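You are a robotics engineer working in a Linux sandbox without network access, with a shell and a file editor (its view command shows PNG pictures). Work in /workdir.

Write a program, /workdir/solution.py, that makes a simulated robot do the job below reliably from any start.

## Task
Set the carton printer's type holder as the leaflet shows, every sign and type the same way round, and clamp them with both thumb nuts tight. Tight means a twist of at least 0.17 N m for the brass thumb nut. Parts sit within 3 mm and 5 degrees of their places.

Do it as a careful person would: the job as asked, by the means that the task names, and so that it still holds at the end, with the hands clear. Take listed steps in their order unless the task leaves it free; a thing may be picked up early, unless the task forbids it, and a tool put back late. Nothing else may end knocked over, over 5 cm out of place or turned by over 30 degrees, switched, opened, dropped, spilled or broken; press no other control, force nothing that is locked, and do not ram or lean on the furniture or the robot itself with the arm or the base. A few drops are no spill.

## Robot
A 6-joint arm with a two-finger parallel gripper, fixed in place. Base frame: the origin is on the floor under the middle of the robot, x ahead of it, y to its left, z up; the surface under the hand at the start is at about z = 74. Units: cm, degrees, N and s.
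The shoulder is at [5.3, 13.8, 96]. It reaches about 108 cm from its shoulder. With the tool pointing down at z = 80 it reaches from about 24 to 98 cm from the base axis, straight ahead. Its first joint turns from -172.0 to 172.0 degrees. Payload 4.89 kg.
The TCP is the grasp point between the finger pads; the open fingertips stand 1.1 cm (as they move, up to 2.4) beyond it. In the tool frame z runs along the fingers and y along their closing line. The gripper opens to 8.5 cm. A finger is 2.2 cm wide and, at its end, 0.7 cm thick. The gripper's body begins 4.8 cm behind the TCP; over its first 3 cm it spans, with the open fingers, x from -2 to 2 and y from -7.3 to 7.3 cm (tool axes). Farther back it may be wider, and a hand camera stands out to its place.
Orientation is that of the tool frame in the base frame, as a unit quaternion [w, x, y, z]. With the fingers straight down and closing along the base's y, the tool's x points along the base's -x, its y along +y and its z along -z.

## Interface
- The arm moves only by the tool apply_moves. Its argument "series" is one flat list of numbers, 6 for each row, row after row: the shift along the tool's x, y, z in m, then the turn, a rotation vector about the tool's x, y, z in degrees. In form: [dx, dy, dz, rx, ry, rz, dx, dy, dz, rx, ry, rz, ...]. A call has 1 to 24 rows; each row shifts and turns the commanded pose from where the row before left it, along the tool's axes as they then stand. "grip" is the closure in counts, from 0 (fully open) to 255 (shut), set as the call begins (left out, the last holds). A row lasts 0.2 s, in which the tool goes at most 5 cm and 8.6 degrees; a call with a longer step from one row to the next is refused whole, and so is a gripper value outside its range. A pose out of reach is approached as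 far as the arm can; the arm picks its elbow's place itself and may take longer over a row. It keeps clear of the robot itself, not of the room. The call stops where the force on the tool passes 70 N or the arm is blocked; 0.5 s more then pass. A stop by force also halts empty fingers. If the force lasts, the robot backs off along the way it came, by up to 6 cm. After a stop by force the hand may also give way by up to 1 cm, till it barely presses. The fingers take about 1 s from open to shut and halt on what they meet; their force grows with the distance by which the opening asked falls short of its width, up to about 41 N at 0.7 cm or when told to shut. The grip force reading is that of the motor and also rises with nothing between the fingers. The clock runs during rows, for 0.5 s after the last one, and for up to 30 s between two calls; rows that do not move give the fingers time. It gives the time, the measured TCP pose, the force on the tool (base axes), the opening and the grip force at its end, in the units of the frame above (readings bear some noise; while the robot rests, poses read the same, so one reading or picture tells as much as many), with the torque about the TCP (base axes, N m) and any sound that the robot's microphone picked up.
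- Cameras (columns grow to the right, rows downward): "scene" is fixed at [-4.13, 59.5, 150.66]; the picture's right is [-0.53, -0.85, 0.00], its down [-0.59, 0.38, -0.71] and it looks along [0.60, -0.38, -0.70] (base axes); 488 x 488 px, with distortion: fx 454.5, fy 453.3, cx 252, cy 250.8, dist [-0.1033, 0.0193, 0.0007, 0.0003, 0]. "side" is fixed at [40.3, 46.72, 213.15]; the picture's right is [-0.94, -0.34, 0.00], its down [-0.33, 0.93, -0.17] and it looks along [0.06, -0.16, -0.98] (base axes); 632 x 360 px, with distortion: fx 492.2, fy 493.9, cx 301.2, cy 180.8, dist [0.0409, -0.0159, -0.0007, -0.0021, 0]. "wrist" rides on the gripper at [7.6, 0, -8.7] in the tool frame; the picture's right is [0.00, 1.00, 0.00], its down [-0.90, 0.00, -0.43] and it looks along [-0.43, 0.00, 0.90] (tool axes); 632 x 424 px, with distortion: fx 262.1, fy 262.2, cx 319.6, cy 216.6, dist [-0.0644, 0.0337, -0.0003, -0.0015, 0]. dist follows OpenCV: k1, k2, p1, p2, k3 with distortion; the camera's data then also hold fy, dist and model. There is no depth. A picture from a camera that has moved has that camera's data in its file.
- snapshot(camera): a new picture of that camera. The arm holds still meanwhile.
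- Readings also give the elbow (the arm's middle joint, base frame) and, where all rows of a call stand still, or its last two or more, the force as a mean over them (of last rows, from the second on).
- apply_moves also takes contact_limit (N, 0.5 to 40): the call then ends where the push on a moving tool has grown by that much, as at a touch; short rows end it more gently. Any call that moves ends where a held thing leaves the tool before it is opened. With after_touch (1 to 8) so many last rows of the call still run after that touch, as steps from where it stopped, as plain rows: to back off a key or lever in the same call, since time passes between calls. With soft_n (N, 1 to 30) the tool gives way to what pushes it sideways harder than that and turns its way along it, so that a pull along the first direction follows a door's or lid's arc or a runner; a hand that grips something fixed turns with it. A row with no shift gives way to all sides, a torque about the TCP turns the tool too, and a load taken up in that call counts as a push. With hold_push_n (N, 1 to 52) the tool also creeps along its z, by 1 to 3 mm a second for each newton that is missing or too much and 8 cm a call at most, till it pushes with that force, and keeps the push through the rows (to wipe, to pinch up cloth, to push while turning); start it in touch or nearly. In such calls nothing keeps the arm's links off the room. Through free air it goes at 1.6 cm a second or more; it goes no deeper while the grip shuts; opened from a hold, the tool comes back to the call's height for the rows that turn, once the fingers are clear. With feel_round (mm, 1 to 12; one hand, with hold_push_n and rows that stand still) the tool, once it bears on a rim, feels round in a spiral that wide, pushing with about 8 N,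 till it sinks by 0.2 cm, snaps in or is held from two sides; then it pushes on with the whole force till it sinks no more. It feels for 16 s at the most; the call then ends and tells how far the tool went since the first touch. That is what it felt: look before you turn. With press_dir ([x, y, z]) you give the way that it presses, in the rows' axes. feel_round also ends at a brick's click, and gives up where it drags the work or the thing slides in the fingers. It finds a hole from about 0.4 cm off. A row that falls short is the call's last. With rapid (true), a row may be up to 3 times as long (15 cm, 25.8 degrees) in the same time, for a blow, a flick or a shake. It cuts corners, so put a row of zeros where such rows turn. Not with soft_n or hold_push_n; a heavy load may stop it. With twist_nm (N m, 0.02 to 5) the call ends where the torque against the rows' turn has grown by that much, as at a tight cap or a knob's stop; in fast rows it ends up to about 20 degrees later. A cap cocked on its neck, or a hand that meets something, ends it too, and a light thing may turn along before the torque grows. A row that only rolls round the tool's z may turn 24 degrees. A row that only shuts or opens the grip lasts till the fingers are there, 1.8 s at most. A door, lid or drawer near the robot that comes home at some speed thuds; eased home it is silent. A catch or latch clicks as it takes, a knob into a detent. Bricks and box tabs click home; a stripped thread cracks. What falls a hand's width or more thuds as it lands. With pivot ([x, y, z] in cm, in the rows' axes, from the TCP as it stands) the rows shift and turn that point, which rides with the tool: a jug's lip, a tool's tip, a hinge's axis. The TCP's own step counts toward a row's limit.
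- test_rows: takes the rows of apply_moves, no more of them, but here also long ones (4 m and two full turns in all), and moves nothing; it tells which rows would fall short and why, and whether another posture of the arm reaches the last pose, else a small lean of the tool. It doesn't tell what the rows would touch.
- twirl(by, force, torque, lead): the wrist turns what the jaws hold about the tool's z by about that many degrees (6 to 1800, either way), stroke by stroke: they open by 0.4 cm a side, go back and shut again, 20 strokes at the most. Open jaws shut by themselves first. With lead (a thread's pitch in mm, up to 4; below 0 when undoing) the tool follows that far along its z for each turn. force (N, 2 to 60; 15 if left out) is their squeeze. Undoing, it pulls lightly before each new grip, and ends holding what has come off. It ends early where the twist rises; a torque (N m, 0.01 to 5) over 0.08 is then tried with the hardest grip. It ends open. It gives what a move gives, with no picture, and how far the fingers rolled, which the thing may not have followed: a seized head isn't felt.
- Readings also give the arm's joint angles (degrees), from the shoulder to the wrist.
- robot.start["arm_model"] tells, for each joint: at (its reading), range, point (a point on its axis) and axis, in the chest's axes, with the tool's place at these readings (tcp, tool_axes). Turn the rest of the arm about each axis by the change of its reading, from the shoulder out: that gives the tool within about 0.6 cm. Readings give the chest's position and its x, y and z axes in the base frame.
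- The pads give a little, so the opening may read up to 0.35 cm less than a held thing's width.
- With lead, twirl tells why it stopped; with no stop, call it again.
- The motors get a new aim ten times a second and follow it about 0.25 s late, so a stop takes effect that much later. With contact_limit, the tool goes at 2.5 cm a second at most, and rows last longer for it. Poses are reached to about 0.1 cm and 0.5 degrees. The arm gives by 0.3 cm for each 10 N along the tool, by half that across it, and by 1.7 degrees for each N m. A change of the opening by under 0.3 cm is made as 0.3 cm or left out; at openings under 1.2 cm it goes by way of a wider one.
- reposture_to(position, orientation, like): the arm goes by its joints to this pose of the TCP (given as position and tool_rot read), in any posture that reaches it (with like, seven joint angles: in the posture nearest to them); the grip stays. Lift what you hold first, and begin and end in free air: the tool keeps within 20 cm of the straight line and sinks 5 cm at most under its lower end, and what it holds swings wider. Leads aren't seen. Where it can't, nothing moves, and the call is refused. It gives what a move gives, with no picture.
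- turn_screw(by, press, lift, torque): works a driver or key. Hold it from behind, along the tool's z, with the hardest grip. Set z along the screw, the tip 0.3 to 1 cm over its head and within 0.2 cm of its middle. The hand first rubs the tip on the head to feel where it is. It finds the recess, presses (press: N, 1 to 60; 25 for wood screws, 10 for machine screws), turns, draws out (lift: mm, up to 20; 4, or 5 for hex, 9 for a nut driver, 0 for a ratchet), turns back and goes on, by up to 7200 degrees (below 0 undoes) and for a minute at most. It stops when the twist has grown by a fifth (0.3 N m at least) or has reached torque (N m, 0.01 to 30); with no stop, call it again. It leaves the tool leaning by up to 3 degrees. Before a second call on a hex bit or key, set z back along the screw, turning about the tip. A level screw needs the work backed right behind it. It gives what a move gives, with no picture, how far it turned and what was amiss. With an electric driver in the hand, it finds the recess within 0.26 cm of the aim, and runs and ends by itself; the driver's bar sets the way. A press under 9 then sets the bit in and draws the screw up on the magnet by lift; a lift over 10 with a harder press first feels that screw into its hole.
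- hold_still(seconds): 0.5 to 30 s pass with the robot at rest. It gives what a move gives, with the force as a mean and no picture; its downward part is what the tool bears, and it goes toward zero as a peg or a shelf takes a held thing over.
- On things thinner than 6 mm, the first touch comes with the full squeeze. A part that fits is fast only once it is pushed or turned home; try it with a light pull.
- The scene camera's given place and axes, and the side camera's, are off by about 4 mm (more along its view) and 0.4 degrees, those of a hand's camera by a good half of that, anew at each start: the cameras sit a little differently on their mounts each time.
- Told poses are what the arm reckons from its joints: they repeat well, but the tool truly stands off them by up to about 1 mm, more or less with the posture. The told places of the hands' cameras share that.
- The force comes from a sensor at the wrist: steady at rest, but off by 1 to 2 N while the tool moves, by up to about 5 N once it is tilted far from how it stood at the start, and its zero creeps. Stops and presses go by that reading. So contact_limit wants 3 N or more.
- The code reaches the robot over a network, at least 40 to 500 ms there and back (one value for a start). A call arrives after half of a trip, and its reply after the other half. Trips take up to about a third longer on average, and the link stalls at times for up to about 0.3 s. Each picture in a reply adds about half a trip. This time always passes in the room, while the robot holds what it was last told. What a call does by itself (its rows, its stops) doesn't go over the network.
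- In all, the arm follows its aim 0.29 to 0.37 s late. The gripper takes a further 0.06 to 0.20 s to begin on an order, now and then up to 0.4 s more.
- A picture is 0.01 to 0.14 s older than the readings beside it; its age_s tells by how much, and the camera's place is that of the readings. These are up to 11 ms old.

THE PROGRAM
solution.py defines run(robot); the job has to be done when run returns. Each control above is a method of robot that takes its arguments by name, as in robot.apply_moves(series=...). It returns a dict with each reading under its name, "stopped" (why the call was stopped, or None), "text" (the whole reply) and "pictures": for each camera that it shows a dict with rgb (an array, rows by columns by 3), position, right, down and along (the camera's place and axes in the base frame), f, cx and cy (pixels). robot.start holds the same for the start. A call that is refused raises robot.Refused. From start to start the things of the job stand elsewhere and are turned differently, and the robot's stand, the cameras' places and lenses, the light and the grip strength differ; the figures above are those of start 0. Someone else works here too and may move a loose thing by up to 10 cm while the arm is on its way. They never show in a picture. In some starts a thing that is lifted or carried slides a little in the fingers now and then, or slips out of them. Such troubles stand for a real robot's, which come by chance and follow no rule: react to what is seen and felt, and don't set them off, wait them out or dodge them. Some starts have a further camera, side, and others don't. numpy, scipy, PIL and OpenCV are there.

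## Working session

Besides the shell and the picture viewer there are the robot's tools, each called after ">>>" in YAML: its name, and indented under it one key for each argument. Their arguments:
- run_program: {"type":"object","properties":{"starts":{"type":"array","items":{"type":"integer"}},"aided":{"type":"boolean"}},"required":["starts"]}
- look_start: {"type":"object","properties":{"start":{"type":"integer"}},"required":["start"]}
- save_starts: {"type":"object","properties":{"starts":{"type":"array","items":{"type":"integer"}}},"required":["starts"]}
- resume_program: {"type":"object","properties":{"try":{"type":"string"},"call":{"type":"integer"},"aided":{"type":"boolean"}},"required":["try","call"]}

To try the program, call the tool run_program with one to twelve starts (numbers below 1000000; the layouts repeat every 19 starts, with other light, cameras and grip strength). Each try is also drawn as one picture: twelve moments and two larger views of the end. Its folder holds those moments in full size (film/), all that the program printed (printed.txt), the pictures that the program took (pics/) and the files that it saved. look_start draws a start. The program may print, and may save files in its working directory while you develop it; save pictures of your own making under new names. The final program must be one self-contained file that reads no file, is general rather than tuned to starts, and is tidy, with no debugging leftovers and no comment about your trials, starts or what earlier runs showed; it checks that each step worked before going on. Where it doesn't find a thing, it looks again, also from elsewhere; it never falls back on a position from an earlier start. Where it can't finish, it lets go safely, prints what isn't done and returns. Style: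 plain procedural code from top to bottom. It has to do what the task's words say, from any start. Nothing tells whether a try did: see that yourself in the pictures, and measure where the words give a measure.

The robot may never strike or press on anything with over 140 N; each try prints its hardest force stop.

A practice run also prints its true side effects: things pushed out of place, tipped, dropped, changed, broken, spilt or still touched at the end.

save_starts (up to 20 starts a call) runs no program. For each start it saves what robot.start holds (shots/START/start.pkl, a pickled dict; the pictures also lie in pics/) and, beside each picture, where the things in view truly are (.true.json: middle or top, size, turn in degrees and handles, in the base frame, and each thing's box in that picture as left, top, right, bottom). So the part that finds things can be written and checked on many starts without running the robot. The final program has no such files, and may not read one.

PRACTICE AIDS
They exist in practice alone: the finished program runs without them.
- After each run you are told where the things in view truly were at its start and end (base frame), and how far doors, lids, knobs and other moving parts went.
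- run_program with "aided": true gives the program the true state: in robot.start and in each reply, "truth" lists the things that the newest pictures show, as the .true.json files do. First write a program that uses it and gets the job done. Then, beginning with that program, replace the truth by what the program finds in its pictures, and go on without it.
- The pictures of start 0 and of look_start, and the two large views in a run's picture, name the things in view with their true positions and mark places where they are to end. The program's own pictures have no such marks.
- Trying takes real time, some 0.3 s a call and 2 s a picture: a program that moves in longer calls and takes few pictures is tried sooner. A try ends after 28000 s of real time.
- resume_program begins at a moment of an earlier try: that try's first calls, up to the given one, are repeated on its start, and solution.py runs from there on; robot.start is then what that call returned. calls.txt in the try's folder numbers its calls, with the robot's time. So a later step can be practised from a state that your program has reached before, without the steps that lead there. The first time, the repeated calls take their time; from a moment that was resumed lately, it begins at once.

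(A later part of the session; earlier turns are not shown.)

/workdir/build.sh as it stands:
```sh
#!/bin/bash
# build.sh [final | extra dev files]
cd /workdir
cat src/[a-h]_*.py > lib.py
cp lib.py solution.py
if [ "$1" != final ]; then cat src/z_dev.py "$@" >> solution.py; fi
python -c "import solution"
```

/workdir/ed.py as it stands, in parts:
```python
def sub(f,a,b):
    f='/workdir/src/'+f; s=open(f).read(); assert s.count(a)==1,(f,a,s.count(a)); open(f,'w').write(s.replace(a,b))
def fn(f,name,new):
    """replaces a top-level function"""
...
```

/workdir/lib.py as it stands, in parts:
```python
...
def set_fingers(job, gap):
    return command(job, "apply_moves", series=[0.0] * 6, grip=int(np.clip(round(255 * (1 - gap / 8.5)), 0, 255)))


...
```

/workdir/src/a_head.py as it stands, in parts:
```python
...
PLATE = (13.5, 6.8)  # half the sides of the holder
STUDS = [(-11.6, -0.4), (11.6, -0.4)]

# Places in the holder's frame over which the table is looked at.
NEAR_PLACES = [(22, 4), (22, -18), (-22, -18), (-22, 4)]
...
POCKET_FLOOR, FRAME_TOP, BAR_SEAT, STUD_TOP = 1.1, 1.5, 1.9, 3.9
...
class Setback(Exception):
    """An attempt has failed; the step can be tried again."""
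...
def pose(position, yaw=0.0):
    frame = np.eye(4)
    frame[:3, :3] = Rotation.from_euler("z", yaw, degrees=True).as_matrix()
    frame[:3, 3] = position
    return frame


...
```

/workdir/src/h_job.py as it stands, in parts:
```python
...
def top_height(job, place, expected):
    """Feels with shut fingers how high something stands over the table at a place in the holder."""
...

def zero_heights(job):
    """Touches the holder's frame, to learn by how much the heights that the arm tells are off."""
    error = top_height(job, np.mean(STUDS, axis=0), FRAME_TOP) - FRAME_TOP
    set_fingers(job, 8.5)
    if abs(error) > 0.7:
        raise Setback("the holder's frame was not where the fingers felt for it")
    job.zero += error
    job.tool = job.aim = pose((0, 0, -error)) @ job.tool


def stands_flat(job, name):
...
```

```bash
cd /workdir && cat src/z_dev.py; cat ed.py; cat aud.py; cat lint.py
```

```text
# ======== DEV ONLY
import pickle as _pk, time as _time
np.set_printoptions(suppress=True, precision=2, linewidth=200)
import builtins as _b
def _dp(*a):
    with open('dev.txt', 'a') as f: _b.print(*a, file=f)
def print(*a):
    _dp(*a); _b.print('#%d' % _state.n, *a)
_log = []; _state = SimpleNamespace(clock=0.0, n=0, truth={}, t0=_time.time())
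_NM = {'umbrella': 'umbrella block', 'glass': 'glass block', 'arrows': 'arrows block', '2': 'figure two type', 'F': 'letter ef type', '7': 'figure seven type', '4': 'figure four type', 'R': 'letter ar type', 'T': 'letter tee type', 'bar': 'clamp bar', 'holder': 'type holder', 'one nut': 'brass thumb nut', 'other nut': 'brass thumb nut'}
class _Rec:
    def __init__(s, robot): s._r = robot; s.start = robot.start; s.Refused = robot.Refused; s.n = 0; s._save('start', {}, robot.start)
    def _save(s, k, a, r):
        with open('log.pkl', 'ab') as f: _pk.dump((k, a, r), f)
    def __getattr__(s, k):
        def f(**a):
            r = getattr(s._r, k)(**a); s.n += 1; _state.n = s.n; s._save(k, a, r)
            if r.get('truth'): _state.truth = r['truth']
            if k == 'snapshot': _dp('   #%d snap' % s.n)
            else:
                _state.clock = r['clock']; t = told_pose(r)
                _dp('   #%d %.0fs %s %s -> %s h%.1f gap %.2f F%s %s' % (s.n, r['clock'], k[:5], {x: (len(y) // 6 if x == 'series' else y) for x, y in a.items()}, t[:3, 3], yaw_of(t), r['finger_gap'], r['wrist_force'], ('Tz %.2f ' % r['ft_torque'][2]) * (a.get('series', [0])[-1] == 1.8) + (r['stopped'] or '')[:70]), r.get('fingers rolled', ''))
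            return r
        return f
def lean_of(frame): return np.degrees(np.arccos(np.clip(abs(frame[2, 2]), 0, 1)))
def _pp(f): return 'None' if f is None else '%s y%.1f l%.1f' % (f[:3, 3], yaw_of(f), lean_of(f))
def _true(name):
    return [(t['centre'], t['yaw'], t['tilt']) for t in _state.truth if t['name'] == _NM.get(name)]
def _wrap(name, show):
    g = globals()[name]
    def f(*a, **k):
        r = g(*a, **k); _dp(' ' + name, show(r, *a)); return r
    f.__name__ = name; globals()[name] = f
_lastfit = [0]
_fit0 = fit
def fit(*a, **k):
    r = _fit0(*a, **k); _lastfit[:] = [r[1], r[0]]; return r
_wrap('calibrate', lambda r, j: '%s %s %s leaflet %s' % (j.mount[:3, 3], Rotation.from_matrix((np.linalg.inv(drawn_mount()) @ j.mount)[:3, :3]).as_rotvec(degrees=True), _pp(j.things['holder']), _pp(np.linalg.inv(j.things['holder']) @ j.things['leaflet'])))
_wrap('take_stock', lambda r, j, *a: '; '.join('%s %s' % (n, _pp(j.things[n])) for n in r))
_wrap('best_grip', lambda g, j, *a: '%s direct %d tilt %d roll %d lean %.0f w %.1f open %.1f drawback %.2f room %.2f tool %s part %s true %s' % (g.name, g.direct, g.tilt, g.roll, lean_of(g.tool), g.width, g.opening, g.drawback, clearance(filling(hand_boxes(g.tool, g.opening)), obstacles(j, g.name)), _pp(g.tool), _pp(j.things[g.name]), _true(g.name)))
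def _mid(n, f): return 'None' if f is None else '%s y%.0f tilt %.0f' % (middle_of(n, f), yaw_of(f), np.degrees(np.arccos(np.clip(f[2, 2], -1, 1))))
def _rel(r, j, n, p):
    tr = sorted(_true(n), key=lambda t: np.hypot(*(t[0][:2] - (j.things[n][:2, 3] if n in j.things else p))))[:1]
    if n in j.awry or n not in j.things or (tr and tr[0][2] > 2): print('DEV', n, _mid(n, j.things.get(n)), 'true', tr, 'awry' * (n in j.awry))
    return '%s %s true %s' % (n, _mid(n, j.things.get(n)), _true(n))
_wrap('relocate', _rel)
_wrap('locate', lambda r, n, *a: '%s q%.2f %s' % (n, r[1], _mid(n, r[0])))
_wrap('upside_down', lambda r, *a: str(r))
_wrap('twist_withstood', lambda r, *a: '%.2f' % r)
_wrap('refind_holder', lambda r, j: _pp(j.things['holder']))
_wrap('measure_load', lambda r, j, v, w: '%s q%.2f true %s' % (_pp(j.held.offset), _lastfit[0], _true(j.held.name)))
_wrap('follow_holder', lambda r, j, v: '%s q%.2f' % (_pp(None if r is None else np.linalg.inv(j.things['holder']) @ r), _lastfit[0]))
_wrap('underside_height', lambda r, j: '%.2f' % r)
_wrap('top_height', lambda r, *a: '%.2f' % r)
_wrap('in_pocket', lambda r, j, n, v: '%s %s %s q%.2f true %s' % (n, r, _pp(np.linalg.inv(j.things['holder'] @ pose((*POCKETS[n], POCKET_FLOOR))) @ _lastfit[1]), _lastfit[0], _true(n)))
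def _slid(r, j, v):
    x = j.held.offset[2, 3]
    if not hasattr(j.held, '_x'): j.held._x = x
    if abs(x - j.held._x) > 0.12: print('DEV slid', j.held.name, '%.2f -> %.2f' % (j.held._x, x), _true(j.held.name)); j.held._x = x
    return ''
_ml = measure_load
def measure_load(j, v, *a):
    r = _ml(j, v, *a); _slid(r, j, v); return r
_rec = []
def _record(name):
    g = globals()[name]
    def f(*a, **k):
        r = g(*a, **k); _rec.append((name, a, r)); del _rec[:-300]; return r
    globals()[name] = f
for _n in ('match', 'fit', 'tally'): _record(_n)
_spot = spot
def spot(job, view, middle, radius):
    _rec.clear(); seen = _spot(job, view, middle, radius)
    for n, f in seen.items():
        if radius == 14 and np.hypot(*(f[:2, 3] - middle)) < 1.5:
            kind = 'nut' if n in NUTS else 'bar' if n == 'bar' else 'piece'
            for what, a, r in _rec:
                if what == 'match' and (n in a[4] or kind == 'nut' and a[4] == ['nut']):
                    for sc in [sc for sc, _, fr in r if apart(fr, f) < 1.2][:1]: _dp(' AUD hover', kind, 'corr%d' % a[5], '%.2f' % sc)
                if what == 'fit' and r[0] is f and kind != 'bar': _dp(' AUD hover', kind, 'share', '%.2f' % r[1])
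                if what == 'tally' and a[2] is f:
                    mix = ORANGE if kind == 'piece' else PALE
                    _dp(' AUD hover', kind, 'outline', '%.2f' % (r[0][mix] / r[1][mix]))
                    if kind == 'bar': _dp(' AUD hover bar holes %d' % r[0][DARK])
    return seen
_ml2 = measure_load
def measure_load(j, v, w):
    _rec.clear()
    try: return _ml2(j, v, w)
    finally: _dp(' AUD load', 'nut' if j.held.name in NUTS else 'bar' if j.held.name == 'bar' else 'piece', 'level' if w[0] else 'upright', '%.2f' % max(r[1] for _, _, r in _rec))
_zh = zero_heights
def zero_heights(j): _zh(j); _dp(' AUD zero %.2f' % j.zero)
_run0 = run
def run(robot):
    _run0(_Rec(robot)); print('real time %.0f' % (_time.time() - _state.t0))
def sub(f,a,b):
    f='/workdir/src/'+f; s=open(f).read(); assert s.count(a)==1,(f,a,s.count(a)); open(f,'w').write(s.replace(a,b))
def fn(f,name,new):
    """replaces a top-level function"""
    import re
    f='/workdir/src/'+f; s=open(f).read()
    m=re.search(r'^def %s\(.*?(?=^\S|\Z)'%name,s,re.S|re.M) 
    m=re.search(r'^def %s\(.*?\n(?=\n\n|\Z)'%name,s,re.S|re.M); assert m,name
    rest=s[m.end():]
    open(f,'w').write(s[:m.start()]+(new.strip('\n')+'\n'+rest if new else rest.lstrip('\n')))
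import glob,re,sys,numpy as np,collections
np.set_printoptions(suppress=True,precision=2,linewidth=200)
Q=collections.defaultdict(list)
for d in sorted(sum((glob.glob('runs/'+p+'*') for p in sys.argv[1:]),[])):
    try: L=open(d+'/dev.txt').read().split('\n')
    except OSError: continue
    run=d[5:]; grip=None; kind='?'; ndone=0; add=lambda k,v:Q[k].append((v,run))
    for i,l in enumerate(L):
        m=re.match(r' best_grip (.*?) direct (\d).* w ([\d.]+) open',l)
        if m: grip=(m[1],m[2]=='1',float(m[3])); kind='nut' if 'nut' in m[1] else 'bar' if m[1]=='bar' else 'piece'; closed=False; nu=0
        if grip and "'grip': 255" in l and not closed and 'contact_limit' in L[i-1]:
            closed=True; g=float(re.search(r'gap ([\d.]+)',l)[1])
            if grip[1] and g>0.1 and L[i+1].endswith('snap'): add('gap-width '+kind,g-grip[2])
        if l.startswith(' follow_holder'): add('follow q '+('first' if not ndone else kind),float(l.split(' q')[-1]))
        if l.startswith(' in_pocket'): 
            m=re.search(r'(True|False) \[([^\]]*)\] y(-?[\d.]+) l[\d.]+ q([\d.]+)',l)
            if m[1]=='True': add('pocket off',np.hypot(*np.array(m[2].split(),float)[:2])); add('pocket yaw',abs(float(m[3]))); add('pocket q',float(m[4]))
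        if l.startswith(' top_height'): ndone+=kind!='?'; add('top '+kind,float(l.split()[1]))
        if l.startswith(' underside_height') and not L[i+1].startswith(' underside') and ("'grip'" in L[i+1] or 'twirl' in L[i+1]): add('underside '+kind,float(l.split()[1]))
        if l.startswith(' twist_withstood'): add('twist',float(l.split()[1]))
        if l.startswith(' AUD'): add(' '.join(l.split()[1:-1]),float(l.split()[-1]))
for k,v in sorted(Q.items()):
    v.sort(); a=np.array([x for x,_ in v]); print('%-22s n%4d'%(k,len(a)),np.percentile(a,[0,2,10,50,90,98,100]),v[0][1],v[-1][1])
import ast,re
s=open('/workdir/solution.py').read(); t=ast.parse(s)
names=[n.id for n in ast.walk(t) if isinstance(n,ast.Name) and isinstance(n.ctx,ast.Load)]
for n in t.body:
    defs=[n.name] if isinstance(n,(ast.FunctionDef,ast.ClassDef)) else [x.id for x in ast.walk(n) if isinstance(x,ast.Name) and isinstance(x.ctx,ast.Store)] if isinstance(n,ast.Assign) else [(a.asname or a.name) for a in n.names] if isinstance(n,(ast.Import,ast.ImportFrom)) else []
    for d in defs:
        if d not in names and d!='run': print('unused',d)
    if isinstance(n,ast.FunctionDef):
        st={x.id for x in ast.walk(n) if isinstance(x,ast.Name) and isinstance(x.ctx,ast.Store)}|{a.arg for x in ast.walk(n) if isinstance(x,ast.arguments) for a in x.args}
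        ld={x.id for x in ast.walk(n) if isinstance(x,ast.Name) and isinstance(x.ctx,ast.Load)}
        if st-ld-{'_'}: print(n.name,st-ld-{'_'})
L=s.split('\n'); print(len(L),[(i+1,len(l)) for i,l in enumerate(L) if len(l)>125],re.findall(r'truth|open\(|pickle|start \d|trial',s),'\n\n\n\n' in s, [i for i,l in enumerate(L) if l!=l.rstrip()])
```

```bash
cd /workdir && cat src/b_shapes.py && cat src/x_probe.py
```

```text
# ---------------------------------------------------------------- shapes

def arc(x, y, wide, high, start, end, count=14):
    angles = np.radians(np.linspace(start, end, count))
    return list(zip(x + wide * np.cos(angles), y + high * np.sin(angles)))


def oblong(x, y, half_x, half_y):
    return [(x - half_x, y - half_y), (x + half_x, y - half_y), (x + half_x, y + half_y), (x - half_x, y + half_y)]


def strokes(*lines, width=0.33):
    """Polygons that draw lines with flat ends and round joints."""
    polygons = []
    for line in lines:
        line = np.array(line, float)
        for a, b in zip(line, line[1:]):
            side = np.array([a[1] - b[1], b[0] - a[0]]) * width / 2 / np.linalg.norm(b - a)
            polygons.append([a + side, b + side, b - side, a - side])
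        polygons += [arc(*joint, width / 2, width / 2, 0, 360) for joint in line[1:-1]]
    return polygons


def arrow(x):
    return [oblong(x, -0.25, 0.21, 0.77), [(x - 0.66, 0.5), (x + 0.66, 0.5), (x, 1.7)]]


# The signs as they stand on the pieces, mirrored for printing.
SIGNS = {
    "umbrella": [arc(0, 0.3, 1.78, 1.37, 0, 180)] + strokes([(0, 0.4)] + arc(0.35, -1.2, 0.35, 0.35, 180, 360)),
    "glass": [[(-0.97, 1.67)] + arc(0, 0.85, 0.97, 1.0, 180, 360) + [(0.97, 1.67)], oblong(0, -1.55, 0.8, 0.16)]
    + strokes([(0, 0), (0, -1.5)]),
    "arrows": arrow(-0.9) + arrow(0.9) + [oblong(0, -1.5, 1.7, 0.2)],
    "2": strokes(arc(0, 0.5, 0.62, 0.62, 0, 220) + [(0.63, -1.08), (-0.8, -1.08)]),
    "F": strokes([(-0.85, 1.07), (0.6, 1.07), (0.6, -1.25)], [(-0.45, 0.08), (0.6, 0.08)]),
    "7": strokes([(0.77, 1.07), (-0.7, 1.07), (0.27, -1.13)]),
    "4": strokes([(-0.3, 1.27), (-0.3, -1.25)], [(-0.25, 1.1), (0.7, -0.38), (-0.85, -0.38)]),
    "R": strokes([(0.57, -1.25), (0.57, 1.08)] + arc(-0.1, 0.54, 0.53, 0.54, 90, 270) + [(0.57, 0.0)],
                 [(-0.1, 0.0), (-0.67, -1.17)]),
    "T": strokes([(-0.85, 1.08), (0.85, 1.08)], [(0, 1.08), (0, -1.25)]),
}


def half_body(name):
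    """Half the sides of a piece's body; its foot stands out by 0.4 along y."""
    return (2.4, 2.2) if name in BLOCKS else (1.4, 1.8)


def top_of(name):
    return NUT_TOP if name in NUTS else BAR_TOP if name == "bar" else PIECE_TOP


def middle_of(name, frame):
    return apply(frame, (0, 0, top_of(name) / 2))


def paint(layers, radius, scale, yaw=0.0):
    """A square picture of (polygon, value) layers; x runs along the columns and y along the rows."""
    half = int(radius * scale)
    canvas = np.zeros((4 * (2 * half + 1),) * 2, np.float32)
    turn = pose((0, 0, 0), yaw)[:2, :2]
    for polygon, value in layers:
        corners = (np.array(polygon) @ turn.T * scale + half + 0.5) * 4 - 0.5
        cv2.fillPoly(canvas, [np.round(corners * 16).astype(np.int32)], value, shift=4)
    return cv2.resize(canvas, (2 * half + 1,) * 2, interpolation=cv2.INTER_AREA)


def rim(polygon, near, far, mix, spacing, hollow=False, margin=0.2):
    """Edge points round an upright prism, as rows of x, y, normal, height where that side faces the
    camera, height where it faces away (nan: not to be seen) and colour mix."""
    rows = []
    corners = np.array(polygon, float)
    for a, b in zip(corners, np.roll(corners, -1, axis=0)):
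        length = np.linalg.norm(b - a)
        if length > 2 * margin:
            along = (b - a) / length
            normal = np.array([along[1], -along[0]]) * (-1 if hollow else 1)
            count = max(1, round((length - 2 * margin) / spacing))
            for step in margin + (np.arange(count) + 0.5) / count * (length - 2 * margin):
                rows.append([*(a + along * step), *normal, near, far, mix])
    return np.array(rows)


@lru_cache(None)
def piece_edges(name):
    scale = 50
    ink = paint([(polygon, 1.0) for polygon in SIGNS[name]], 2.2, scale)
    slope_y, slope_x = np.gradient(cv2.GaussianBlur(ink, None, 2.5))
    slope = np.hypot(slope_x, slope_y)
    rows = []
    for contour in cv2.findContours((ink > 0.5).astype(np.uint8), cv2.RETR_LIST, cv2.CHAIN_APPROX_NONE)[0]:
        for u, v in contour[::8, 0]:
            if slope[v, u] > 0.9 * slope.max():
                normal = -np.array([slope_x[v, u], slope_y[v, u]]) / slope[v, u]
                rows.append([*(np.array([u, v]) - len(ink) // 2 + 0.3 * normal) / scale, *normal, 2.83, PIECE_TOP, DARK])
    x, y = half_body(name)
    return np.vstack([rows, rim(oblong(0, 0, x - 0.09, y - 0.09), 2.78, 2.79, ORANGE, 0.2),
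                      rim(oblong(0, 0, x, y + 0.4), 0.05, np.nan, WARM, 0.2)])


def pocket_pose(name):
    return pose((*POCKETS[name], POCKET_FLOOR))


def pocket_outlines():
    return [oblong(*POCKETS[name], half_body(name)[0] + 0.08, half_body(name)[1] + 0.48) for name in POCKETS]


@lru_cache(None)
def holder_edges():
    return np.vstack([rim(oblong(0, 0, 8.4, 6.4), FRAME_TOP, FRAME_TOP, BLUE, 0.35)]
                     + [rim(pocket, FRAME_TOP, FRAME_TOP, BLUE, 0.4, True, 0.5) for pocket in pocket_outlines()])


def ring(x, radius, near, far, mix, count):
    return np.array([[x + radius * c, radius * s, c, s, near, far, mix] for c, s in arc(0, 0, 1, 1, 0, 360, count + 1)[1:]])


@lru_cache(None)
def bar_edges():
    return np.vstack([rim(oblong(0, 0, 12.8, 1.3), BAR_FLAT, BAR_FLAT, PALE, 0.5, margin=0.4)]
                     + [ring(x, 0.35, BAR_FLAT, BAR_FLAT, DARK, 20) for x, _ in STUDS])


@lru_cache(None)
def nut_edges(shaded):
    """The rim of a nut's top or, as that hardly shows in the shade of the hand, its whole outline."""
    return ring(0, NUT_RADIUS, 0.4, NUT_TOP, BRASS, 48) if shaded else ring(0, NUT_RADIUS, NUT_TOP, NUT_TOP, PALE, 48)


def boxes_of(name, frame):
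    """The room that a thing takes, as boxes of pose, low corner and high corner."""
    if name == "leaflet":
        return [(frame @ nudge((0, 0, 0, -26, 0, 0)), (-23.5, -0.5, -10), (23.5, 15, 31))]
    if name == "holder":
        blocks = [(0, 0, *PLATE, POCKET_FLOOR), (0, 0, 8.4, 6.4, FRAME_TOP)]
        blocks += [(*stud, half, half, top) for stud in STUDS for half, top in ((0.7, BAR_SEAT), (0.3, STUD_TOP))]
    elif name == "bar":
        blocks = [(0, 0, 12.8, 1.3, BAR_FLAT), (0, 0, 7.0, 0.3, BAR_TOP)]
    elif name in NUTS:
        blocks = [(0, 0, 1.15, 1.15, NUT_TOP)]
    else:
        x, y = half_body(name)
        blocks = [(0, 0, x, y, PIECE_TOP), (0, 0, x, y + 0.4, 0.8)]
    return [(frame, (x - half_x, y - half_y, 0), (x + half_x, y + half_y, top)) for x, y, half_x, half_y, top in blocks]


def fingertips(gap):
    """How far the fingertips stand beyond the TCP."""
    return np.interp(gap, [2.2, 3.6, 4.8, 5.5, 6.5, 7.5, 8.5], [2.38, 2.28, 2.09, 1.98, 1.73, 1.42, 1.05])


def hand_boxes(tool, gap):
    """Pads, their backs, knuckles, palm, wrist and, last of all, the camera."""
    tip, half = fingertips(gap), gap / 2
    side = [(1.1, half, half + 0.7, tip - 3.8, tip), (0.8, half, half + 1.35, tip - 4.3, tip - 0.6),
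            (1.9, half, min(half + 4.5, 7.3), -8.0, tip - 4.2)]
    boxes = [(tool, (-x, min(sign * a, sign * b), back), (x, max(sign * a, sign * b), front))
             for x, a, b, back, front in side for sign in (-1, 1)]
    body = [((-3.8, -4, -16), (3.8, 4, -5.6)), ((-8, -8, -31), (8, 8, -17)), ((4, -3.5, -13), (10.5, 3.5, -7))]
    return boxes + [(tool, low, high) for low, high in body]


def filling(boxes):
    """Points spread through the boxes."""
    unit = np.mgrid[0:1:6j, 0:1:4j, 0:1:3j].reshape(3, -1).T
    return np.vstack([apply(frame, low + unit * np.subtract(high, low)) for frame, low, high in boxes])


def clearance(points, boxes):
    """The least distance from the points to the boxes, below zero inside one."""
    gaps = [(np.abs(local(frame, points) - np.add(low, high) / 2) - np.subtract(high, low) / 2).max(1).min()
            for frame, low, high in boxes]
    return min(gaps, default=99.0)



def do_job(job):
    find_holder(job); calibrate(job)
    for what, place, h in (('band', (0, -0.4), 1.5), ('rim', (8.2, -3.6), 1.5), ('plate', (11, -4.2), 1.1), ('plate2', (-11, 3.6), 1.1), ('pocket', (0, 3.2), 1.1), ('table', (-16.5, -4), 0), ('stud', STUDS[0], 3.9)):
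        print(what, '%.2f' % top_height(job, place, h))
```

```bash
cd /workdir && cat src/f_look.py
```

```text
# ---------------------------------------------------------------- looking round

def look(job):
    """A picture of the wrist camera in true colours, placed by the tool's pose and the camera's mount."""
    view = make_view(job.robot.snapshot(camera="wrist")["pictures"]["wrist"])
    view.rgb *= job.gains
    view.tool = pose(job.tool[:3, 3])
    view.tool[:3, :3] = view.frame[:3, :3] @ drawn_mount()[:3, :3].T
    view.frame = view.tool @ (drawn_mount() if job.mount is None else job.mount)
    view.solids = hand_boxes(view.tool, job.gap)[:-1]
    if "leaflet" in job.things:
        view.solids += boxes_of("leaflet", job.things["leaflet"])
    return view


def drawn_mount():
    frame = pose(CAMERA_PLACE)
    frame[:3, :3] = Rotation.from_matrix(CAMERA_AXES).as_matrix()
    return frame


def drawn_in(job, tool):
    """The pose, shifted as far as it takes to lie within reach and clear of the leaflet."""
    outward = tool[:2, 3] - job.shoulder[:2]
    distance = np.linalg.norm(outward)
    tool = pose((*outward / distance * (max(0.0, 30 - distance) - max(0.0, overreach(job, tool))), 0)) @ tool
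    leaflet = job.things.get("leaflet")
    while leaflet is not None and clearance(filling(hand_boxes(tool, 8.5)), boxes_of("leaflet", leaflet)) < 2:
        tool = pose(-leaflet[:3, 1]) @ tool
    return tool


def look_down(job, place, height, heading):
    """A picture from a height above a place on the table, or from as near to that as the arm gets."""
    for turn in (0, 60, -60):
        tool = tool_pose((0, 0, 0), heading + turn, 10)
        tool[:3, 3] = (*place[:2], TABLE + height) - tool[:3, :3] @ CAMERA_PLACE
        tool = drawn_in(job, tool)
        if winding(job, tool)[1] > 15:
            break
    travel(job, tool)
    return look(job)


def look_round(job, place, height):
    """Slanting pictures of a place from four sides, with the fingers spread out of the way."""
    set_fingers(job, 8.5)
    headings = wrist_stop(job, place) + np.array([45, 135, 225, 315])
    views = []
    for heading in headings if winding(job, job.aim)[0] < headings.mean() else headings[::-1]:
        tool = drawn_in(job, tool_pose((*place, TABLE + height), heading, -8) @ pose((3, 0, 0)))
        if winding(job, tool)[1] > 15:
            travel(job, tool)
            views.append(look(job))
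    return views


def find_holder(job):
    """Places the holder, and the leaflet behind it, well enough for a close look, and sets the white balance."""
    scene = make_view(job.robot.snapshot(camera="scene")["pictures"]["scene"])
    sightings = spot_holder(scene, (58, 10), 60)
    move(job, [at_height(job.aim, max(job.aim[2, 3], TABLE + 33))])
    for place in [sighting[:2, 3] for sighting in sightings[:1]] + [(60, 30), (60, 0), (60, -30), (40, 50)]:
        view = look_down(job, place, 41, yaw_of(sightings[0]) - 90 if sightings else 180)
        for frame in spot_holder(view, place, 35)[:1]:
            gains = white_balance(view, frame)
            view.rgb *= gains
            holder, share = fit(view, holder_edges(), frame, (0.4, 0.4, 0.2, 0, 0, 2), (4, 3, 2))
            if share > 0.5:
                job.gains *= gains
                job.things["holder"] = at_height(holder, TABLE)
                leaflets = [holder @ np.linalg.inv(rough) @ edge for rough in sightings[:1]
                            for edge in spot_leaflet(scene, rough)] or spot_leaflet(view, holder)
                job.things["leaflet"] = leaflets[0] if leaflets else holder @ pose((0, 10, 0))
                return
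    raise Setback("the type holder was not found")


def calibrate(job):
    """Finds how the camera sits on the hand, and the holder's exact pose, from pictures taken from three sides."""
    holder, sightings = job.things["holder"], []
    for turn in (180, 270, 0):
        tool = tool_pose((0, 0, 0), yaw_of(holder) + turn)
        tool[:3, 3] = apply(holder, (0, 0, 12.5)) - 3 * tool[:3, 0]
        if winding(job, tool)[1] > 15:
            travel(job, tool)
            view = look(job)
            frame, share = fit(view, holder_edges(), holder, (0.4, 0.4, 0.3, 0.5, 0.5, 1), (7, 4, 2))
            if share > 0.5:
                sightings.append((view, find_edges(view, holder_edges(), frame, 2)))
    if len(sightings) < 2:
        raise Setback("the holder was not where it had been seen")

    def placed(values):
        return holder @ pose((*values[6:8], 0), values[8])

    def errors(values):
        mount = drawn_mount() @ nudge(values[:6])
        return np.concatenate([misses(view, found, placed(values), view.tool @ mount) + values[9]
                               for view, found in sightings] + [2 * values[:6]])

    values = least_squares(errors, np.zeros(10), loss="soft_l1", f_scale=0.3).x
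    job.mount, job.things["holder"] = drawn_mount() @ nudge(values[:6]), placed(values)


def seated_boxes(job, holder):
    """The room that the finished parts take, with the holder at a pose."""
    shift = holder @ np.linalg.inv(job.things["holder"])
    return [box for name in job.done for box in boxes_of(name, shift @ job.things[name])]


def refind_holder(job):
    """Looks from above whether the holder has been moved, and moves what is known of it and its contents along."""
    old = holder = job.things["holder"]
    for height in (41, 22):
        view = look_down(job, holder[:2, 3], height, yaw_of(holder) - 90)
        seen = spot_pieces(view, holder[:2, 3], 25, TABLE + POCKET_FLOOR)
        guesses = [seen[name] @ np.linalg.inv(pocket_pose(name)) for name in seen if name in job.done]
        fits = [fit(view, holder_edges(), guess, (0.4, 0.4, 0, 0, 0, 2), (5, 3, 2), seated_boxes(job, guess))
                for guess in [holder, *guesses, *spot_holder(view, holder[:2, 3], 25)]]
        holder, share = max(fits, key=lambda pair: pair[1])
    if share > 0.5 and (apart(holder, old) > 0.2 or abs(wrap(yaw_of(holder) - yaw_of(old))) > 0.8):
        for name in ["holder", *job.done]:
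            job.things[name] = holder @ np.linalg.inv(old) @ job.things[name]


def spot(job, view, middle, radius):
    """The parts that the picture shows standing on the table. A nut is taken for the one that was nearest."""
    def distance(nut, name):
        return apart(nut, job.things[name]) if name in job.things else 4.0

    seen = {**spot_pieces(view, middle, radius, TABLE), **spot_bar(view, middle, radius)}
    for nut in sorted(spot_nuts(view, middle, radius), key=lambda nut: min(distance(nut, name) for name in NUTS)):
        for name in sorted(set(NUTS) - set(seen), key=lambda name: (distance(nut, name), name))[:1]:
            seen[name] = nut
    return seen


def take_stock(job, view, middle, radius):
    """Notes where the things that stand on the table are, and returns their names."""
    seen = {name: frame for name, frame in spot(job, view, middle, radius).items()
            if name not in job.done | job.awry and (np.abs(local(job.things["holder"], frame[:3, 3])[:2]) > PLATE).any()}
    job.things.update(seen)
    job.ground += [frame[:2, 3] for frame in seen.values()]
    return set(seen)


def overviews(job, places, turn=-90):
    """Pictures from high over places in the holder's frame, one by one, each with its place; stock is taken of each."""
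    holder = job.things["holder"]
    for x, y in places:
        place = apply(holder, (x, y, 0))[:2]
        view = look_down(job, place, 39, yaw_of(holder) + turn)
        take_stock(job, view, place, 36)
        yield view, place


def survey(job):
    """Looks over the table round the holder until all parts are known."""
    for _ in overviews(job, NEAR_PLACES):
        if all(name in job.things for name in [*PARTS, "T"]):
            return


def relocate(job, name, place):
    """Looks from all sides for a part near a place. It is awry unless the pictures agree that it stands on the table."""
    job.awry.discard(name)
    for last in (False, True):
        job.things.pop(name, None)
        views = look_round(job, place, 20 if name == "bar" else 14)
        sightings = [job.things[name] for view in views if name in take_stock(job, view, place, 16)]
        agreed = sum(apart(sighting, sightings[-1]) < 0.45 for sighting in sightings) > max(1, len(views) / 2)
        if agreed and not (name in NUTS and upside_down(views, middle_of(name, sightings[-1]))):
            return
        job.things.pop(name, None)
        frame, rating = locate(name, views, job.things, place)
        place, before = middle_of(name, frame)[:2], place
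        if rating < 0.1:
            return
        if rating > 0.2 and (last or np.linalg.norm(place - before) < 4):
            job.things[name] = frame
            job.awry.add(name)
            return


def search(job, name):
    """Looks all over the table for a part, and then closely where the pictures show something like it."""
    for turn in (-90, 180):
        hints = []
        for view, place in overviews(job, NEAR_PLACES + FAR_PLACES, turn):
            if name in job.things:
                relocate(job, name, job.things[name][:2, 3])
            if name in job.things:
                return
            places, votes = likely_places(name, [evidence(view, job.things)], place)
            hints.append((votes[0], places[0, :2]))
        for _, place in sorted(hints, key=lambda hint: -hint[0])[:3]:
            relocate(job, name, place)
            if name in job.things:
                return
    raise Unfinished(f"{name} was not found")


def in_pocket(job, name, view):
    """Whether the picture shows the piece in its pocket, the right way round."""
    pocket = job.things["holder"] @ pocket_pose(name)
    frame, share = fit(view, piece_edges(name), pocket, (0.3, 0.3, 0, 0, 0, 3), (4, 2))
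    return share > 0.6 and apart(frame, pocket) < 0.3 and abs(wrap(yaw_of(frame) - yaw_of(pocket))) < 4


def follow_holder(job, view):
    """The holder's pose as this picture shows it. Where its frame is hidden, the pieces in it vouch for it."""
    holder = job.things["holder"]
    solids = load_boxes(job, view.tool) + seated_boxes(job, holder)
    frame, share = fit(view, holder_edges(), holder, (0.07, 0.07, 0, 0, 0, 0.15), (4, 2), solids)
    if share > 0.5:
        return frame
    if any(in_pocket(job, name, view) for name in job.done.intersection(POCKETS)):
        return holder
    job.astray["holder"] = holder[:2, 3]
    raise Setback("the holder is not where it was")
```

```bash
cd /workdir && export OMP_NUM_THREADS=1 && python - <<'E'
from ed import *
fn('h_job.py','zero_heights','''
def zero_heights(job):
    """Touches the holder's bare plate, to learn by how much the heights that the arm tells are off."""
    error = top_height(job, BARE_PLATE, POCKET_FLOOR) - POCKET_FLOOR
    set_fingers(job, 8.5)
    if abs(error) > 0.45:
        raise Setback("the holder's plate was not where the fingers felt for it")
    job.zero += error
    job.tool = job.aim = pose((0, 0, -error)) @ job.tool
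''')
sub('a_head.py','''STUDS = [(-11.6, -0.4), (11.6, -0.4)]
''','''STUDS = [(-11.6, -0.4), (11.6, -0.4)]
BARE_PLATE = (11.0, -4.0)  # a place where nothing stands on the plate
''')
E
./build.sh && python lint.py; grep -h "AUD zero" runs/031*/dev.txt; cat src/g_handle.py
```

```text
unused _log
_rel {'r'}
_slid {'v', 'r'}
1712 [(1626, 338), (1628, 134), (1638, 345), (1654, 256), (1656, 352), (1657, 147), (1660, 143), (1668, 133), (1671, 185), (1675, 132), (1695, 134), (1706, 179)] ['pickle', 'open(', 'truth', 'open(', 'truth', 'truth', 'truth', 'truth'] False []
 AUD zero 0.27
 AUD zero 0.12
 AUD zero 0.07
 AUD zero 0.11
 AUD zero 0.08
 AUD zero 0.10
 AUD zero 0.14
 AUD zero 0.17
# ---------------------------------------------------------------- picking up and putting down

def sides_to_grip(name):
    """The sides by which a part can be gripped, as turn, roll and width, each with the places for the
    fingertips there, as shift across the fingers, height over the part's underside and drawback."""
    if name in NUTS:
        tips = [(shift, height, 0.3 * abs(shift) + 0.5 * abs(height - 0.4))
                for shift in (0.0, -0.45, 0.45) for height in (0.4, 0.7, 0.9, 0.05, -0.3)]
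        return [(turn, 0, 2 * NUT_RADIUS, tips) for turn in range(0, 360, 20)]
    if name == "bar":
        rib = (0, 0.6, [(2.0, BAR_FLAT + 0.2, 0.0)])
        others = [(roll, width, [(shift, height, drawback + 0.06 * abs(shift)) for shift in (0.0, -5.0, 5.0)])
                  for roll, width, height, drawback in ((90, 0.8, 0.95, 0.0), (-90, 0.8, 0.95, 0.0), (132, 2.4, -0.5, 0.9),
                                                        (-132, 2.4, -0.5, 0.9), (180, 2.6, -0.2, 0.0))]
        return [(turn, *side) for turn in (0, 180) for side in [rib, *others]]
    x, y = half_body(name)
    return [(turn, 0, 2 * across, [(shift, height, 0.2 * abs(shift) + 0.3 * (height - 1.2))
                                   for shift in (0.0, -0.4 * along, 0.4 * along) for height in (1.2, 1.8)])
            for turn, across, along in ((0, y, x), (180, y, x), (90, x, y), (270, x, y))]


def grips_on(job, name):
    """The grips on a part that the arm can take. The hand leans only for what lies awry or too far away.
    A direct grip lets the part go straight into the holder."""
    frame, awry = job.things[name], name in job.awry
    far = overreach(job, tool_pose((*frame[:2, 3], HOVER), 0)) > -2
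    axis = pose((0, 0, BAR_FLAT / 2))
    for (turn, roll, width, tips), tilt in product(sides_to_grip(name), range(-180, 180, 15) if awry or far else [0]):
        side = frame @ axis @ pose((0, 0, 0), turn) @ nudge((0, 0, 0, roll, 0, 0)) @ np.linalg.inv(axis)
        way = tool_pose((0, 0, 0), 0, tilt)
        hand = side @ way
        lean = np.degrees(np.arccos(np.clip(-hand[2, 2], -1, 1)))
        if lean > 50 or hand[2, 0] < -0.6 or winding(job, hand)[1] < 12 + 0.6 * lean:
            continue
        from_below = abs(tilt) > 90
        width += 0.8 * (from_below and name in PIECES and turn % 180 == 0)
        left_over = abs(tilt - np.clip(tilt, *TILT_RANGE)) + abs(roll - np.clip(roll, *ROLL_RANGE))
        for (shift, height, drawback), spare in product(tips, (2.2, 1.6, 0.8) if awry else (1.6, 0.8)):
            pads = height + 0.8 * abs(way[2, 2]) + 1.1 * abs(way[2, 0])
            tool = side @ pose((shift, 0, top_of(name) - pads if from_below else pads)) @ way
            tool = tool @ pose((0, 0, 0.8 - fingertips(width)))
            direct = not (awry or tilt or name in PIECES and turn % 180 or name in NUTS and shift)
            drawback += 0.2 * (2.2 - spare) + 0.008 * lean + 0.004 * min(abs(tilt), 45) + 0.02 * left_over - 0.6 * direct
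            if overreach(job, at_height(tool, max(tool[2, 3], HOVER))) < 0:
                yield SimpleNamespace(name=name, tool=tool, width=width, opening=width + spare, tilt=tilt, roll=roll,
                                      direct=direct, drawback=drawback)


def best_grip(job, names):
    """Of all grips on the named parts, the one with room for the hand, few drawbacks and a short way.
    Those like one that has been tried in vain come later."""
    def cost(grip):
        turn = abs(winding(job, grip.tool)[0] - winding(job, job.aim)[0])
        alike = sum(np.allclose(grip.tool[:3, :3], tool[:3, :3], atol=0.3) and apart(grip.tool, tool) < 1.5
                    for tool in job.tried)
        return grip.drawback + 0.002 * apart(grip.tool, job.aim) + 0.0004 * turn + 0.5 * alike

    best, least = None, np.inf
    for grip in sorted((grip for name in names for grip in grips_on(job, name)), key=cost):
        if cost(grip) >= least:
            break
        on_the_way = [box for back in (0.6, 1.2) for box in hand_boxes(grip.tool @ pose((0, 0, -back)), grip.opening)[:4]]
        points = filling(hand_boxes(grip.tool, grip.opening) + hand_boxes(grip.tool, grip.width)[:2] + on_the_way)
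        if points[:, 2].min() > TABLE + 0.2:
            grip.room = clearance(points, obstacles(job, grip.name))
            total = cost(grip) + max(0.0, 0.6 - grip.room) + 6 * max(0.0, 0.15 - grip.room)
            if total < least:
                best, least = grip, total
    if best is None:
        raise Unfinished(f"out of reach: {', '.join(names)}")
    return best


def approach(job, names):
    """Hovers over one of the named parts till a fresh picture confirms the grip on it."""
    fresh = set()
    for _ in range(6):
        grip = best_grip(job, names)
        if grip.name in fresh and apart(grip.tool, job.aim) < 3 and abs(wrap(yaw_of(grip.tool) - yaw_of(job.aim))) < 25:
            return grip
        if abs(job.gap - grip.opening) > 0.3:
            set_fingers(job, grip.opening)
        place = job.things[grip.name][:2, 3]
        travel(job, at_height(grip.tool, HOVER))
        fresh = take_stock(job, look(job), place, 14)
        if grip.name not in fresh:
            job.astray[grip.name] = place
            job.tried.append(grip.tool)
            raise Setback(f"{grip.name} is not where it was")
    raise Setback("no steady sight of the next part")


def grasp(job, grip):
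    frame, leeway = job.things[grip.name], 0.8 if grip.name in job.awry else 0.2
    if abs(job.gap - grip.opening) > 0.3:
        set_fingers(job, grip.opening)
    job.astray[grip.name] = middle_of(grip.name, frame)[:2]
    job.tried.append(grip.tool)
    travel(job, cruising(job, grip.tool))
    stopped = move(job, [grip.tool], 0.5, contact_limit=6)
    shortfall = local(grip.tool, job.tool[:3, 3]) * (1, 0, 1)
    if stopped and shortfall[2] < -leeway:
        raise Setback(f"the fingers met something on their way down to {grip.name}")
    set_fingers(job, 0.0)
    if abs(job.gap - grip.width) > leeway + 0.1 or job.gap < 0.3:
        set_fingers(job, max(grip.opening, job.gap + 0.8))
        raise Setback(f"the fingers did not close on {grip.name} as they should")
    del job.things[grip.name], job.astray[grip.name]
    job.awry.discard(grip.name)
    job.held = SimpleNamespace(name=grip.name, width=job.gap, tilt=grip.tilt, roll=grip.roll,
                               offset=np.linalg.inv(grip.tool @ pose(shortfall)) @ frame)


def pick(job, names):
    """Lifts one of the named parts that is not done yet, held so that it can go straight into the holder."""
    names = [name for name in names if name not in job.done]
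    grip = approach(job, names)
    grasp(job, grip)
    if not grip.direct:
        raise Setback(f"{grip.name} lay awkwardly and is taken afresh from a free place")
    if grip.name in NUTS:
        job.held.offset[:3, :3] = tool_pose((0, 0, 0), 0)[:3, :3]
    measure_load(job, look(job), (1, 0, 0))
    rise(job)


def measure_load(job, view, way):
    """Finds where the held part sits between the fingers. One picture can't tell the two ways along the pads apart, so
    the level one is measured while the part stands on the table, and the upright one, in which it may slide, later."""
    name = job.held.name
    edges = nut_edges(True) if name in NUTS else bar_edges() if name == "bar" else piece_edges(name)
    play = (*(0.4 * np.abs(way) + (0, 0.05, 0)), 0, 0, 0.15)
    best = (None, 0.0)
    for slide in (0, 0.3, -0.3, 0.6, -0.6, 0.9, 1.2):
        sighting = fit(view, edges, view.tool @ job.held.offset @ pose(slide * np.array(way)), play, (6, 3, 2))
        best = max(best, sighting, key=lambda pair: pair[1])
        if best[1] > 0.8:
            break
    if best[1] < 0.55:
        raise Setback(f"{name} does not sit square in the fingers")
    job.held.offset = np.linalg.inv(view.tool) @ best[0]


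def let_go(job, spare):
    """Opens and draws back. The part counts as astray till it has been checked."""
    held, job.held = job.held, None
    job.things[held.name] = job.tool @ held.offset
    job.astray[held.name] = middle_of(held.name, job.things[held.name])[:2]
    set_fingers(job, held.width + spare)
    rise(job)


def set_aside(job):
    """Puts the held part down on a free place, as nearly upright as the hand can lean.
    Only places between those where things have stood are sure to be on the table."""
    holder, held, boxes = job.things["holder"], job.held, obstacles(job)
    ground = cv2.convexHull(np.float32([holder[:2, 3], *job.ground]))
    lean = (np.clip(held.tilt, *TILT_RANGE), np.clip(held.roll, *ROLL_RANGE))
    height = TABLE - filling(load_boxes(job, tool_pose((0, 0, 0), 0, *lean)))[:, 2].min()

    def merit(tool):
        hand = hand_boxes(tool, held.width + 2.0)
        room = min(4.0, clearance(filling(hand[:4] + load_boxes(job, tool)), boxes), 2 + clearance(filling(hand), boxes))
        inside = cv2.pointPolygonTest(ground, tuple(tool[:2, 3]), True)
        return (room + 3 * min(0.0, room - 1) + 0.5 * min(0.0, inside - 2) - 0.01 * apart(tool, job.aim)
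                - max(0.0, overreach(job, tool_pose((*tool[:2, 3], HOVER), 0)) + 8))

    tools = [tool_pose(apply(holder, (x, y, height - TABLE)), yaw_of(holder) + turn, *lean)
             for x, y, turn in product(range(-30, 31, 3), range(-21, 4, 3), range(0, 360, 90))]
    travel(job, cruising(job, max((tool for tool in tools if winding(job, tool)[1] > 45), key=merit)))
    lower(job, height - 1.5, 0.3, 5)
    let_go(job, 2.0)


def slide_clear(job, name):
    """Presses the shut fingertips on a part that lies too cramped for a grip, and draws it towards free room."""
    boxes, body = obstacles(job, name), filling(boxes_of(name, job.things[name]))
    top = np.array([*middle_of(name, job.things[name])[:2], body[:, 2].max() + fingertips(0)])
    way = max((pose((0, 0, 0), heading)[:3, 0] for heading in range(0, 360, 15)),
              key=lambda way: sum(clearance(body + (0, 0, 0.8) + way * distance, boxes) for distance in (0.5, 1, 2, 3)))
    tools = [tool_pose(top, wrist_stop(job, top) + turn) for turn in range(90, 270, 15)]
    set_fingers(job, 0.0)
    travel(job, cruising(job, max(tools, key=lambda tool: clearance(filling(hand_boxes(tool, 0.0)), boxes))))
    job.astray[name] = top[:2]
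    if lower(job, top[2] - 1.5, 0.15, 4):
        move(job, [pose((0, 0, -0.22)) @ job.aim])
        move(job, [pose(2.5 * way) @ job.aim], 0.5, contact_limit=14)


def line_up(job, place, height, turn):
    """Brings the held part over a place in the holder, its underside at a height, by pictures that show both."""
    holder = job.things["holder"]

    def aim():
        return holder @ pose((*place, height), turn) @ np.linalg.inv(job.held.offset)

    travel(job, cruising(job, aim()))
    for _ in range(4):
        view = look(job)
        measure_load(job, view, (0, 0, -1))
        holder = follow_holder(job, view)
        error = np.linalg.inv(view.tool) @ aim()
        if np.abs(error[:2, 3]).max() < 0.07 and abs(error[2, 3]) < 0.25 and abs(yaw_of(error)) < 0.6:
            return
        job.aim = view.tool
        move(job, [at_height(aim(), max(job.aim[2, 3], aim()[2, 3]))])
        if lower(job, aim()[2, 3], 0.5, 5) and underside_height(job) > height + 0.2:
            raise Setback(f"{job.held.name} met something on its way down")


def underside_height(job):
    return (job.tool @ job.held.offset)[2, 3] - TABLE


def lower_load(job, height, step, limit):
    """Lowers the held part till its underside is at a height over the table or it meets something."""
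    lower(job, job.tool[2, 3] + height - underside_height(job), step, limit)


def feel_in(job, push):
    command(job, "apply_moves", series=[0.0] * 24, hold_push_n=push, feel_round=3)
    job.aim = job.tool
```

```bash
cd /workdir && export OMP_NUM_THREADS=1 && python - <<'E'
from ed import *
sub('h_job.py','abs(error) > 0.45','abs(error) > 0.7')
E
./build.sh
```

```text
(no output)
```

>>> run_program:
  starts: [112,57,58]
  aided: true

```text
start 112: the program ran to its end; ended at 955 s after 314 calls; force stops 0; side effects: none; picture: runs/033_start112/film.png
truly, at the start (base frame, cm): type holder middle [67.8, 22.3, 76.0], turned -55.0 degrees; arrows block middle [43.8, 58.3, 75.5], turned 88.0 degrees; glass block middle [46.6, 35.5, 75.5], turned 91.0 degrees; umbrella block middle [51.6, 52.2, 75.5], turned -143.0 degrees; letter ar type middle [66.3, -12.8, 75.5], turned -145.0 degrees; figure four type middle [93.8, 8.3, 75.5], turned -96.0 degrees; figure seven type middle [82.8, -13.5, 75.5], turned 178.0 degrees; letter ef type middle [39.0, 29.2, 75.5], turned 105.0 degrees; figure two type middle [79.5, -3.0, 75.5], turned 71.0 degrees; clamp bar middle [54.5, 9.3, 74.9], turned -48.0 degrees; brass thumb nut middle [43.2, 44.5, 74.7], turned -68.0 degrees; brass thumb nut middle [46.0, 9.1, 74.7], turned 116.0 degrees
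truly, at the end (base frame, cm): type holder middle [67.8, 22.3, 76.0], turned -55.0 degrees; arrows block middle [73.6, 19.8, 76.6], turned -55.0 degrees; glass block middle [70.4, 24.2, 76.6], turned -55.0 degrees; umbrella block middle [67.3, 28.5, 76.6], turned -54.0 degrees; letter ar type middle [68.6, 14.9, 76.6], turned -55.0 degrees; figure four type middle [66.8, 17.6, 76.6], turned -54.0 degrees; figure seven type middle [64.9, 20.2, 76.6], turned -55.0 degrees; letter ef type middle [63.0, 22.8, 76.6], turned -55.0 degrees; figure two type middle [61.2, 25.4, 76.6], turned -54.0 degrees; clamp bar middle [67.5, 22.1, 76.9], turned -55.0 degrees; brass thumb nut middle [74.2, 12.6, 77.4], turned -96.0 degrees; brass thumb nut middle [60.8, 31.5, 77.4], turned -97.0 degrees; leaflet middle [81.4, 41.2, 87.3], turned -46.0 degrees; letter tee type middle [66.5, -4.2, 75.5], turned -45.0 degrees
#273 one nut withstands 0.35 N m
#312 other nut withstands 0.38 N m
#314 The holder is set and clamped.
#314 real time 1479

start 57: the program ran to its end; ended at 932 s after 314 calls; force stops 0; side effects: none; picture: runs/033_start57/film.png
truly, at the start (base frame, cm): type holder middle [58.4, 29.2, 76.0], turned -57.0 degrees; arrows block middle [28.5, 38.6, 75.5], turned -85.0 degrees; glass block middle [29.8, 27.7, 75.5], turned 136.0 degrees; umbrella block middle [41.5, 57.9, 75.5], turned 48.0 degrees; letter ar type middle [74.8, 11.4, 75.5], turned -156.0 degrees; figure four type middle [72.4, -3.7, 75.5], turned -102.0 degrees; figure seven type middle [82.5, 12.7, 75.5], turned 61.0 degrees; letter ef type middle [43.6, 42.2, 75.5], turned 106.0 degrees; figure two type middle [49.3, 5.5, 75.5], turned -78.0 degrees; clamp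 bar middle [45.4, 21.9, 74.9], turned -51.0 degrees; brass thumb nut middle [45.3, 10.4, 74.7], turned 98.0 degrees; brass thumb nut middle [42.9, 15.5, 74.7], turned -102.0 degrees; leaflet middle [73.8, 51.3, 87.3], turned -51.0 degrees; letter tee type middle [59.4, 2.8, 75.5], turned -45.0 degrees
truly, at the end (base frame, cm): type holder middle [58.4, 29.2, 76.0], turned -57.0 degrees; arrows block middle [64.0, 26.4, 76.6], turned -57.0 degrees; glass block middle [61.2, 31.0, 76.6], turned -58.0 degrees; umbrella block middle [58.2, 35.5, 76.6], turned -57.0 degrees; letter ar type middle [58.9, 22.0, 76.6], turned -57.0 degrees; figure four type middle [57.2, 24.6, 76.6], turned -57.0 degrees; figure seven type middle [55.3, 27.3, 76.6], turned -57.0 degrees; letter ef type middle [53.6, 30.0, 76.6], turned -57.0 degrees; figure two type middle [52.0, 32.7, 76.6], turned -57.0 degrees; clamp bar middle [58.1, 29.1, 76.9], turned -58.0 degrees; brass thumb nut middle [51.8, 38.8, 77.4], turned 44.0 degrees; brass thumb nut middle [64.4, 19.3, 77.4], turned -143.0 degrees; leaflet middle [73.8, 51.3, 87.3], turned -51.0 degrees; letter tee type middle [59.4, 2.8, 75.5], turned -45.0 degrees
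#234 the fingers did not close on one nut as they should
#280 other nut withstands 0.40 N m
#312 one nut withstands 0.37 N m
#314 The holder is set and clamped.
#314 real time 1444

start 58: the program ran to its end; ended at 912 s after 319 calls; force stops 0; side effects: none; picture: runs/033_start58/film.png
truly, at the start (base frame, cm): type holder middle [61.0, 25.0, 76.0], turned -47.0 degrees; arrows block middle [26.1, 38.0, 75.5], turned 77.0 degrees; glass block middle [45.6, 39.9, 75.5], turned 10.0 degrees; umbrella block middle [31.5, 51.3, 75.5], turned 141.0 degrees; letter ar type middle [74.5, -11.7, 75.5], turned -121.0 degrees; figure four type middle [80.7, 7.7, 75.5], turned -155.0 degrees; figure seven type middle [72.7, 5.1, 75.5], turned 53.0 degrees; letter ef type middle [37.9, 37.2, 75.5], turned -33.0 degrees; figure two type middle [82.2, 16.2, 75.5], turned -125.0 degrees; clamp bar middle [47.1, 17.6, 74.9], turned -45.0 degrees; brass thumb nut middle [57.0, 44.4, 74.7], turned 92.0 degrees; brass thumb nut middle [68.8, 33.4, 74.7], turned 37.0 degrees; letter tee type middle [62.9, -0.7, 75.5], turned -45.0 degrees
truly, at the end (base frame, cm): type holder middle [61.0, 25.0, 76.0], turned -46.0 degrees; arrows block middle [67.0, 23.3, 76.6], turned -46.0 degrees; glass block middle [63.3, 27.2, 76.6], turned -47.0 degrees; umbrella block middle [59.6, 31.1, 76.6], turned -46.0 degrees; letter ar type middle [62.8, 17.9, 76.6], turned -46.0 degrees; figure four type middle [60.6, 20.2, 76.6], turned -46.0 degrees; figure seven type middle [58.4, 22.5, 76.6], turned -46.0 degrees; letter ef type middle [56.1, 24.8, 76.6], turned -46.0 degrees; figure two type middle [53.9, 27.2, 76.6], turned -46.0 degrees; clamp bar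 middle [60.7, 24.7, 76.9], turned -46.0 degrees; brass thumb nut middle [68.7, 16.3, 77.4], turned -30.0 degrees; brass thumb nut middle [52.7, 33.1, 77.4], turned -4.0 degrees; leaflet middle [78.2, 46.8, 87.3], turned -35.0 degrees; letter tee type middle [62.9, -0.7, 75.5], turned -45.0 degrees
#260 one nut withstands 0.37 N m
#317 other nut withstands 0.33 N m
#319 The holder is set and clamped.
#319 real time 1472
```

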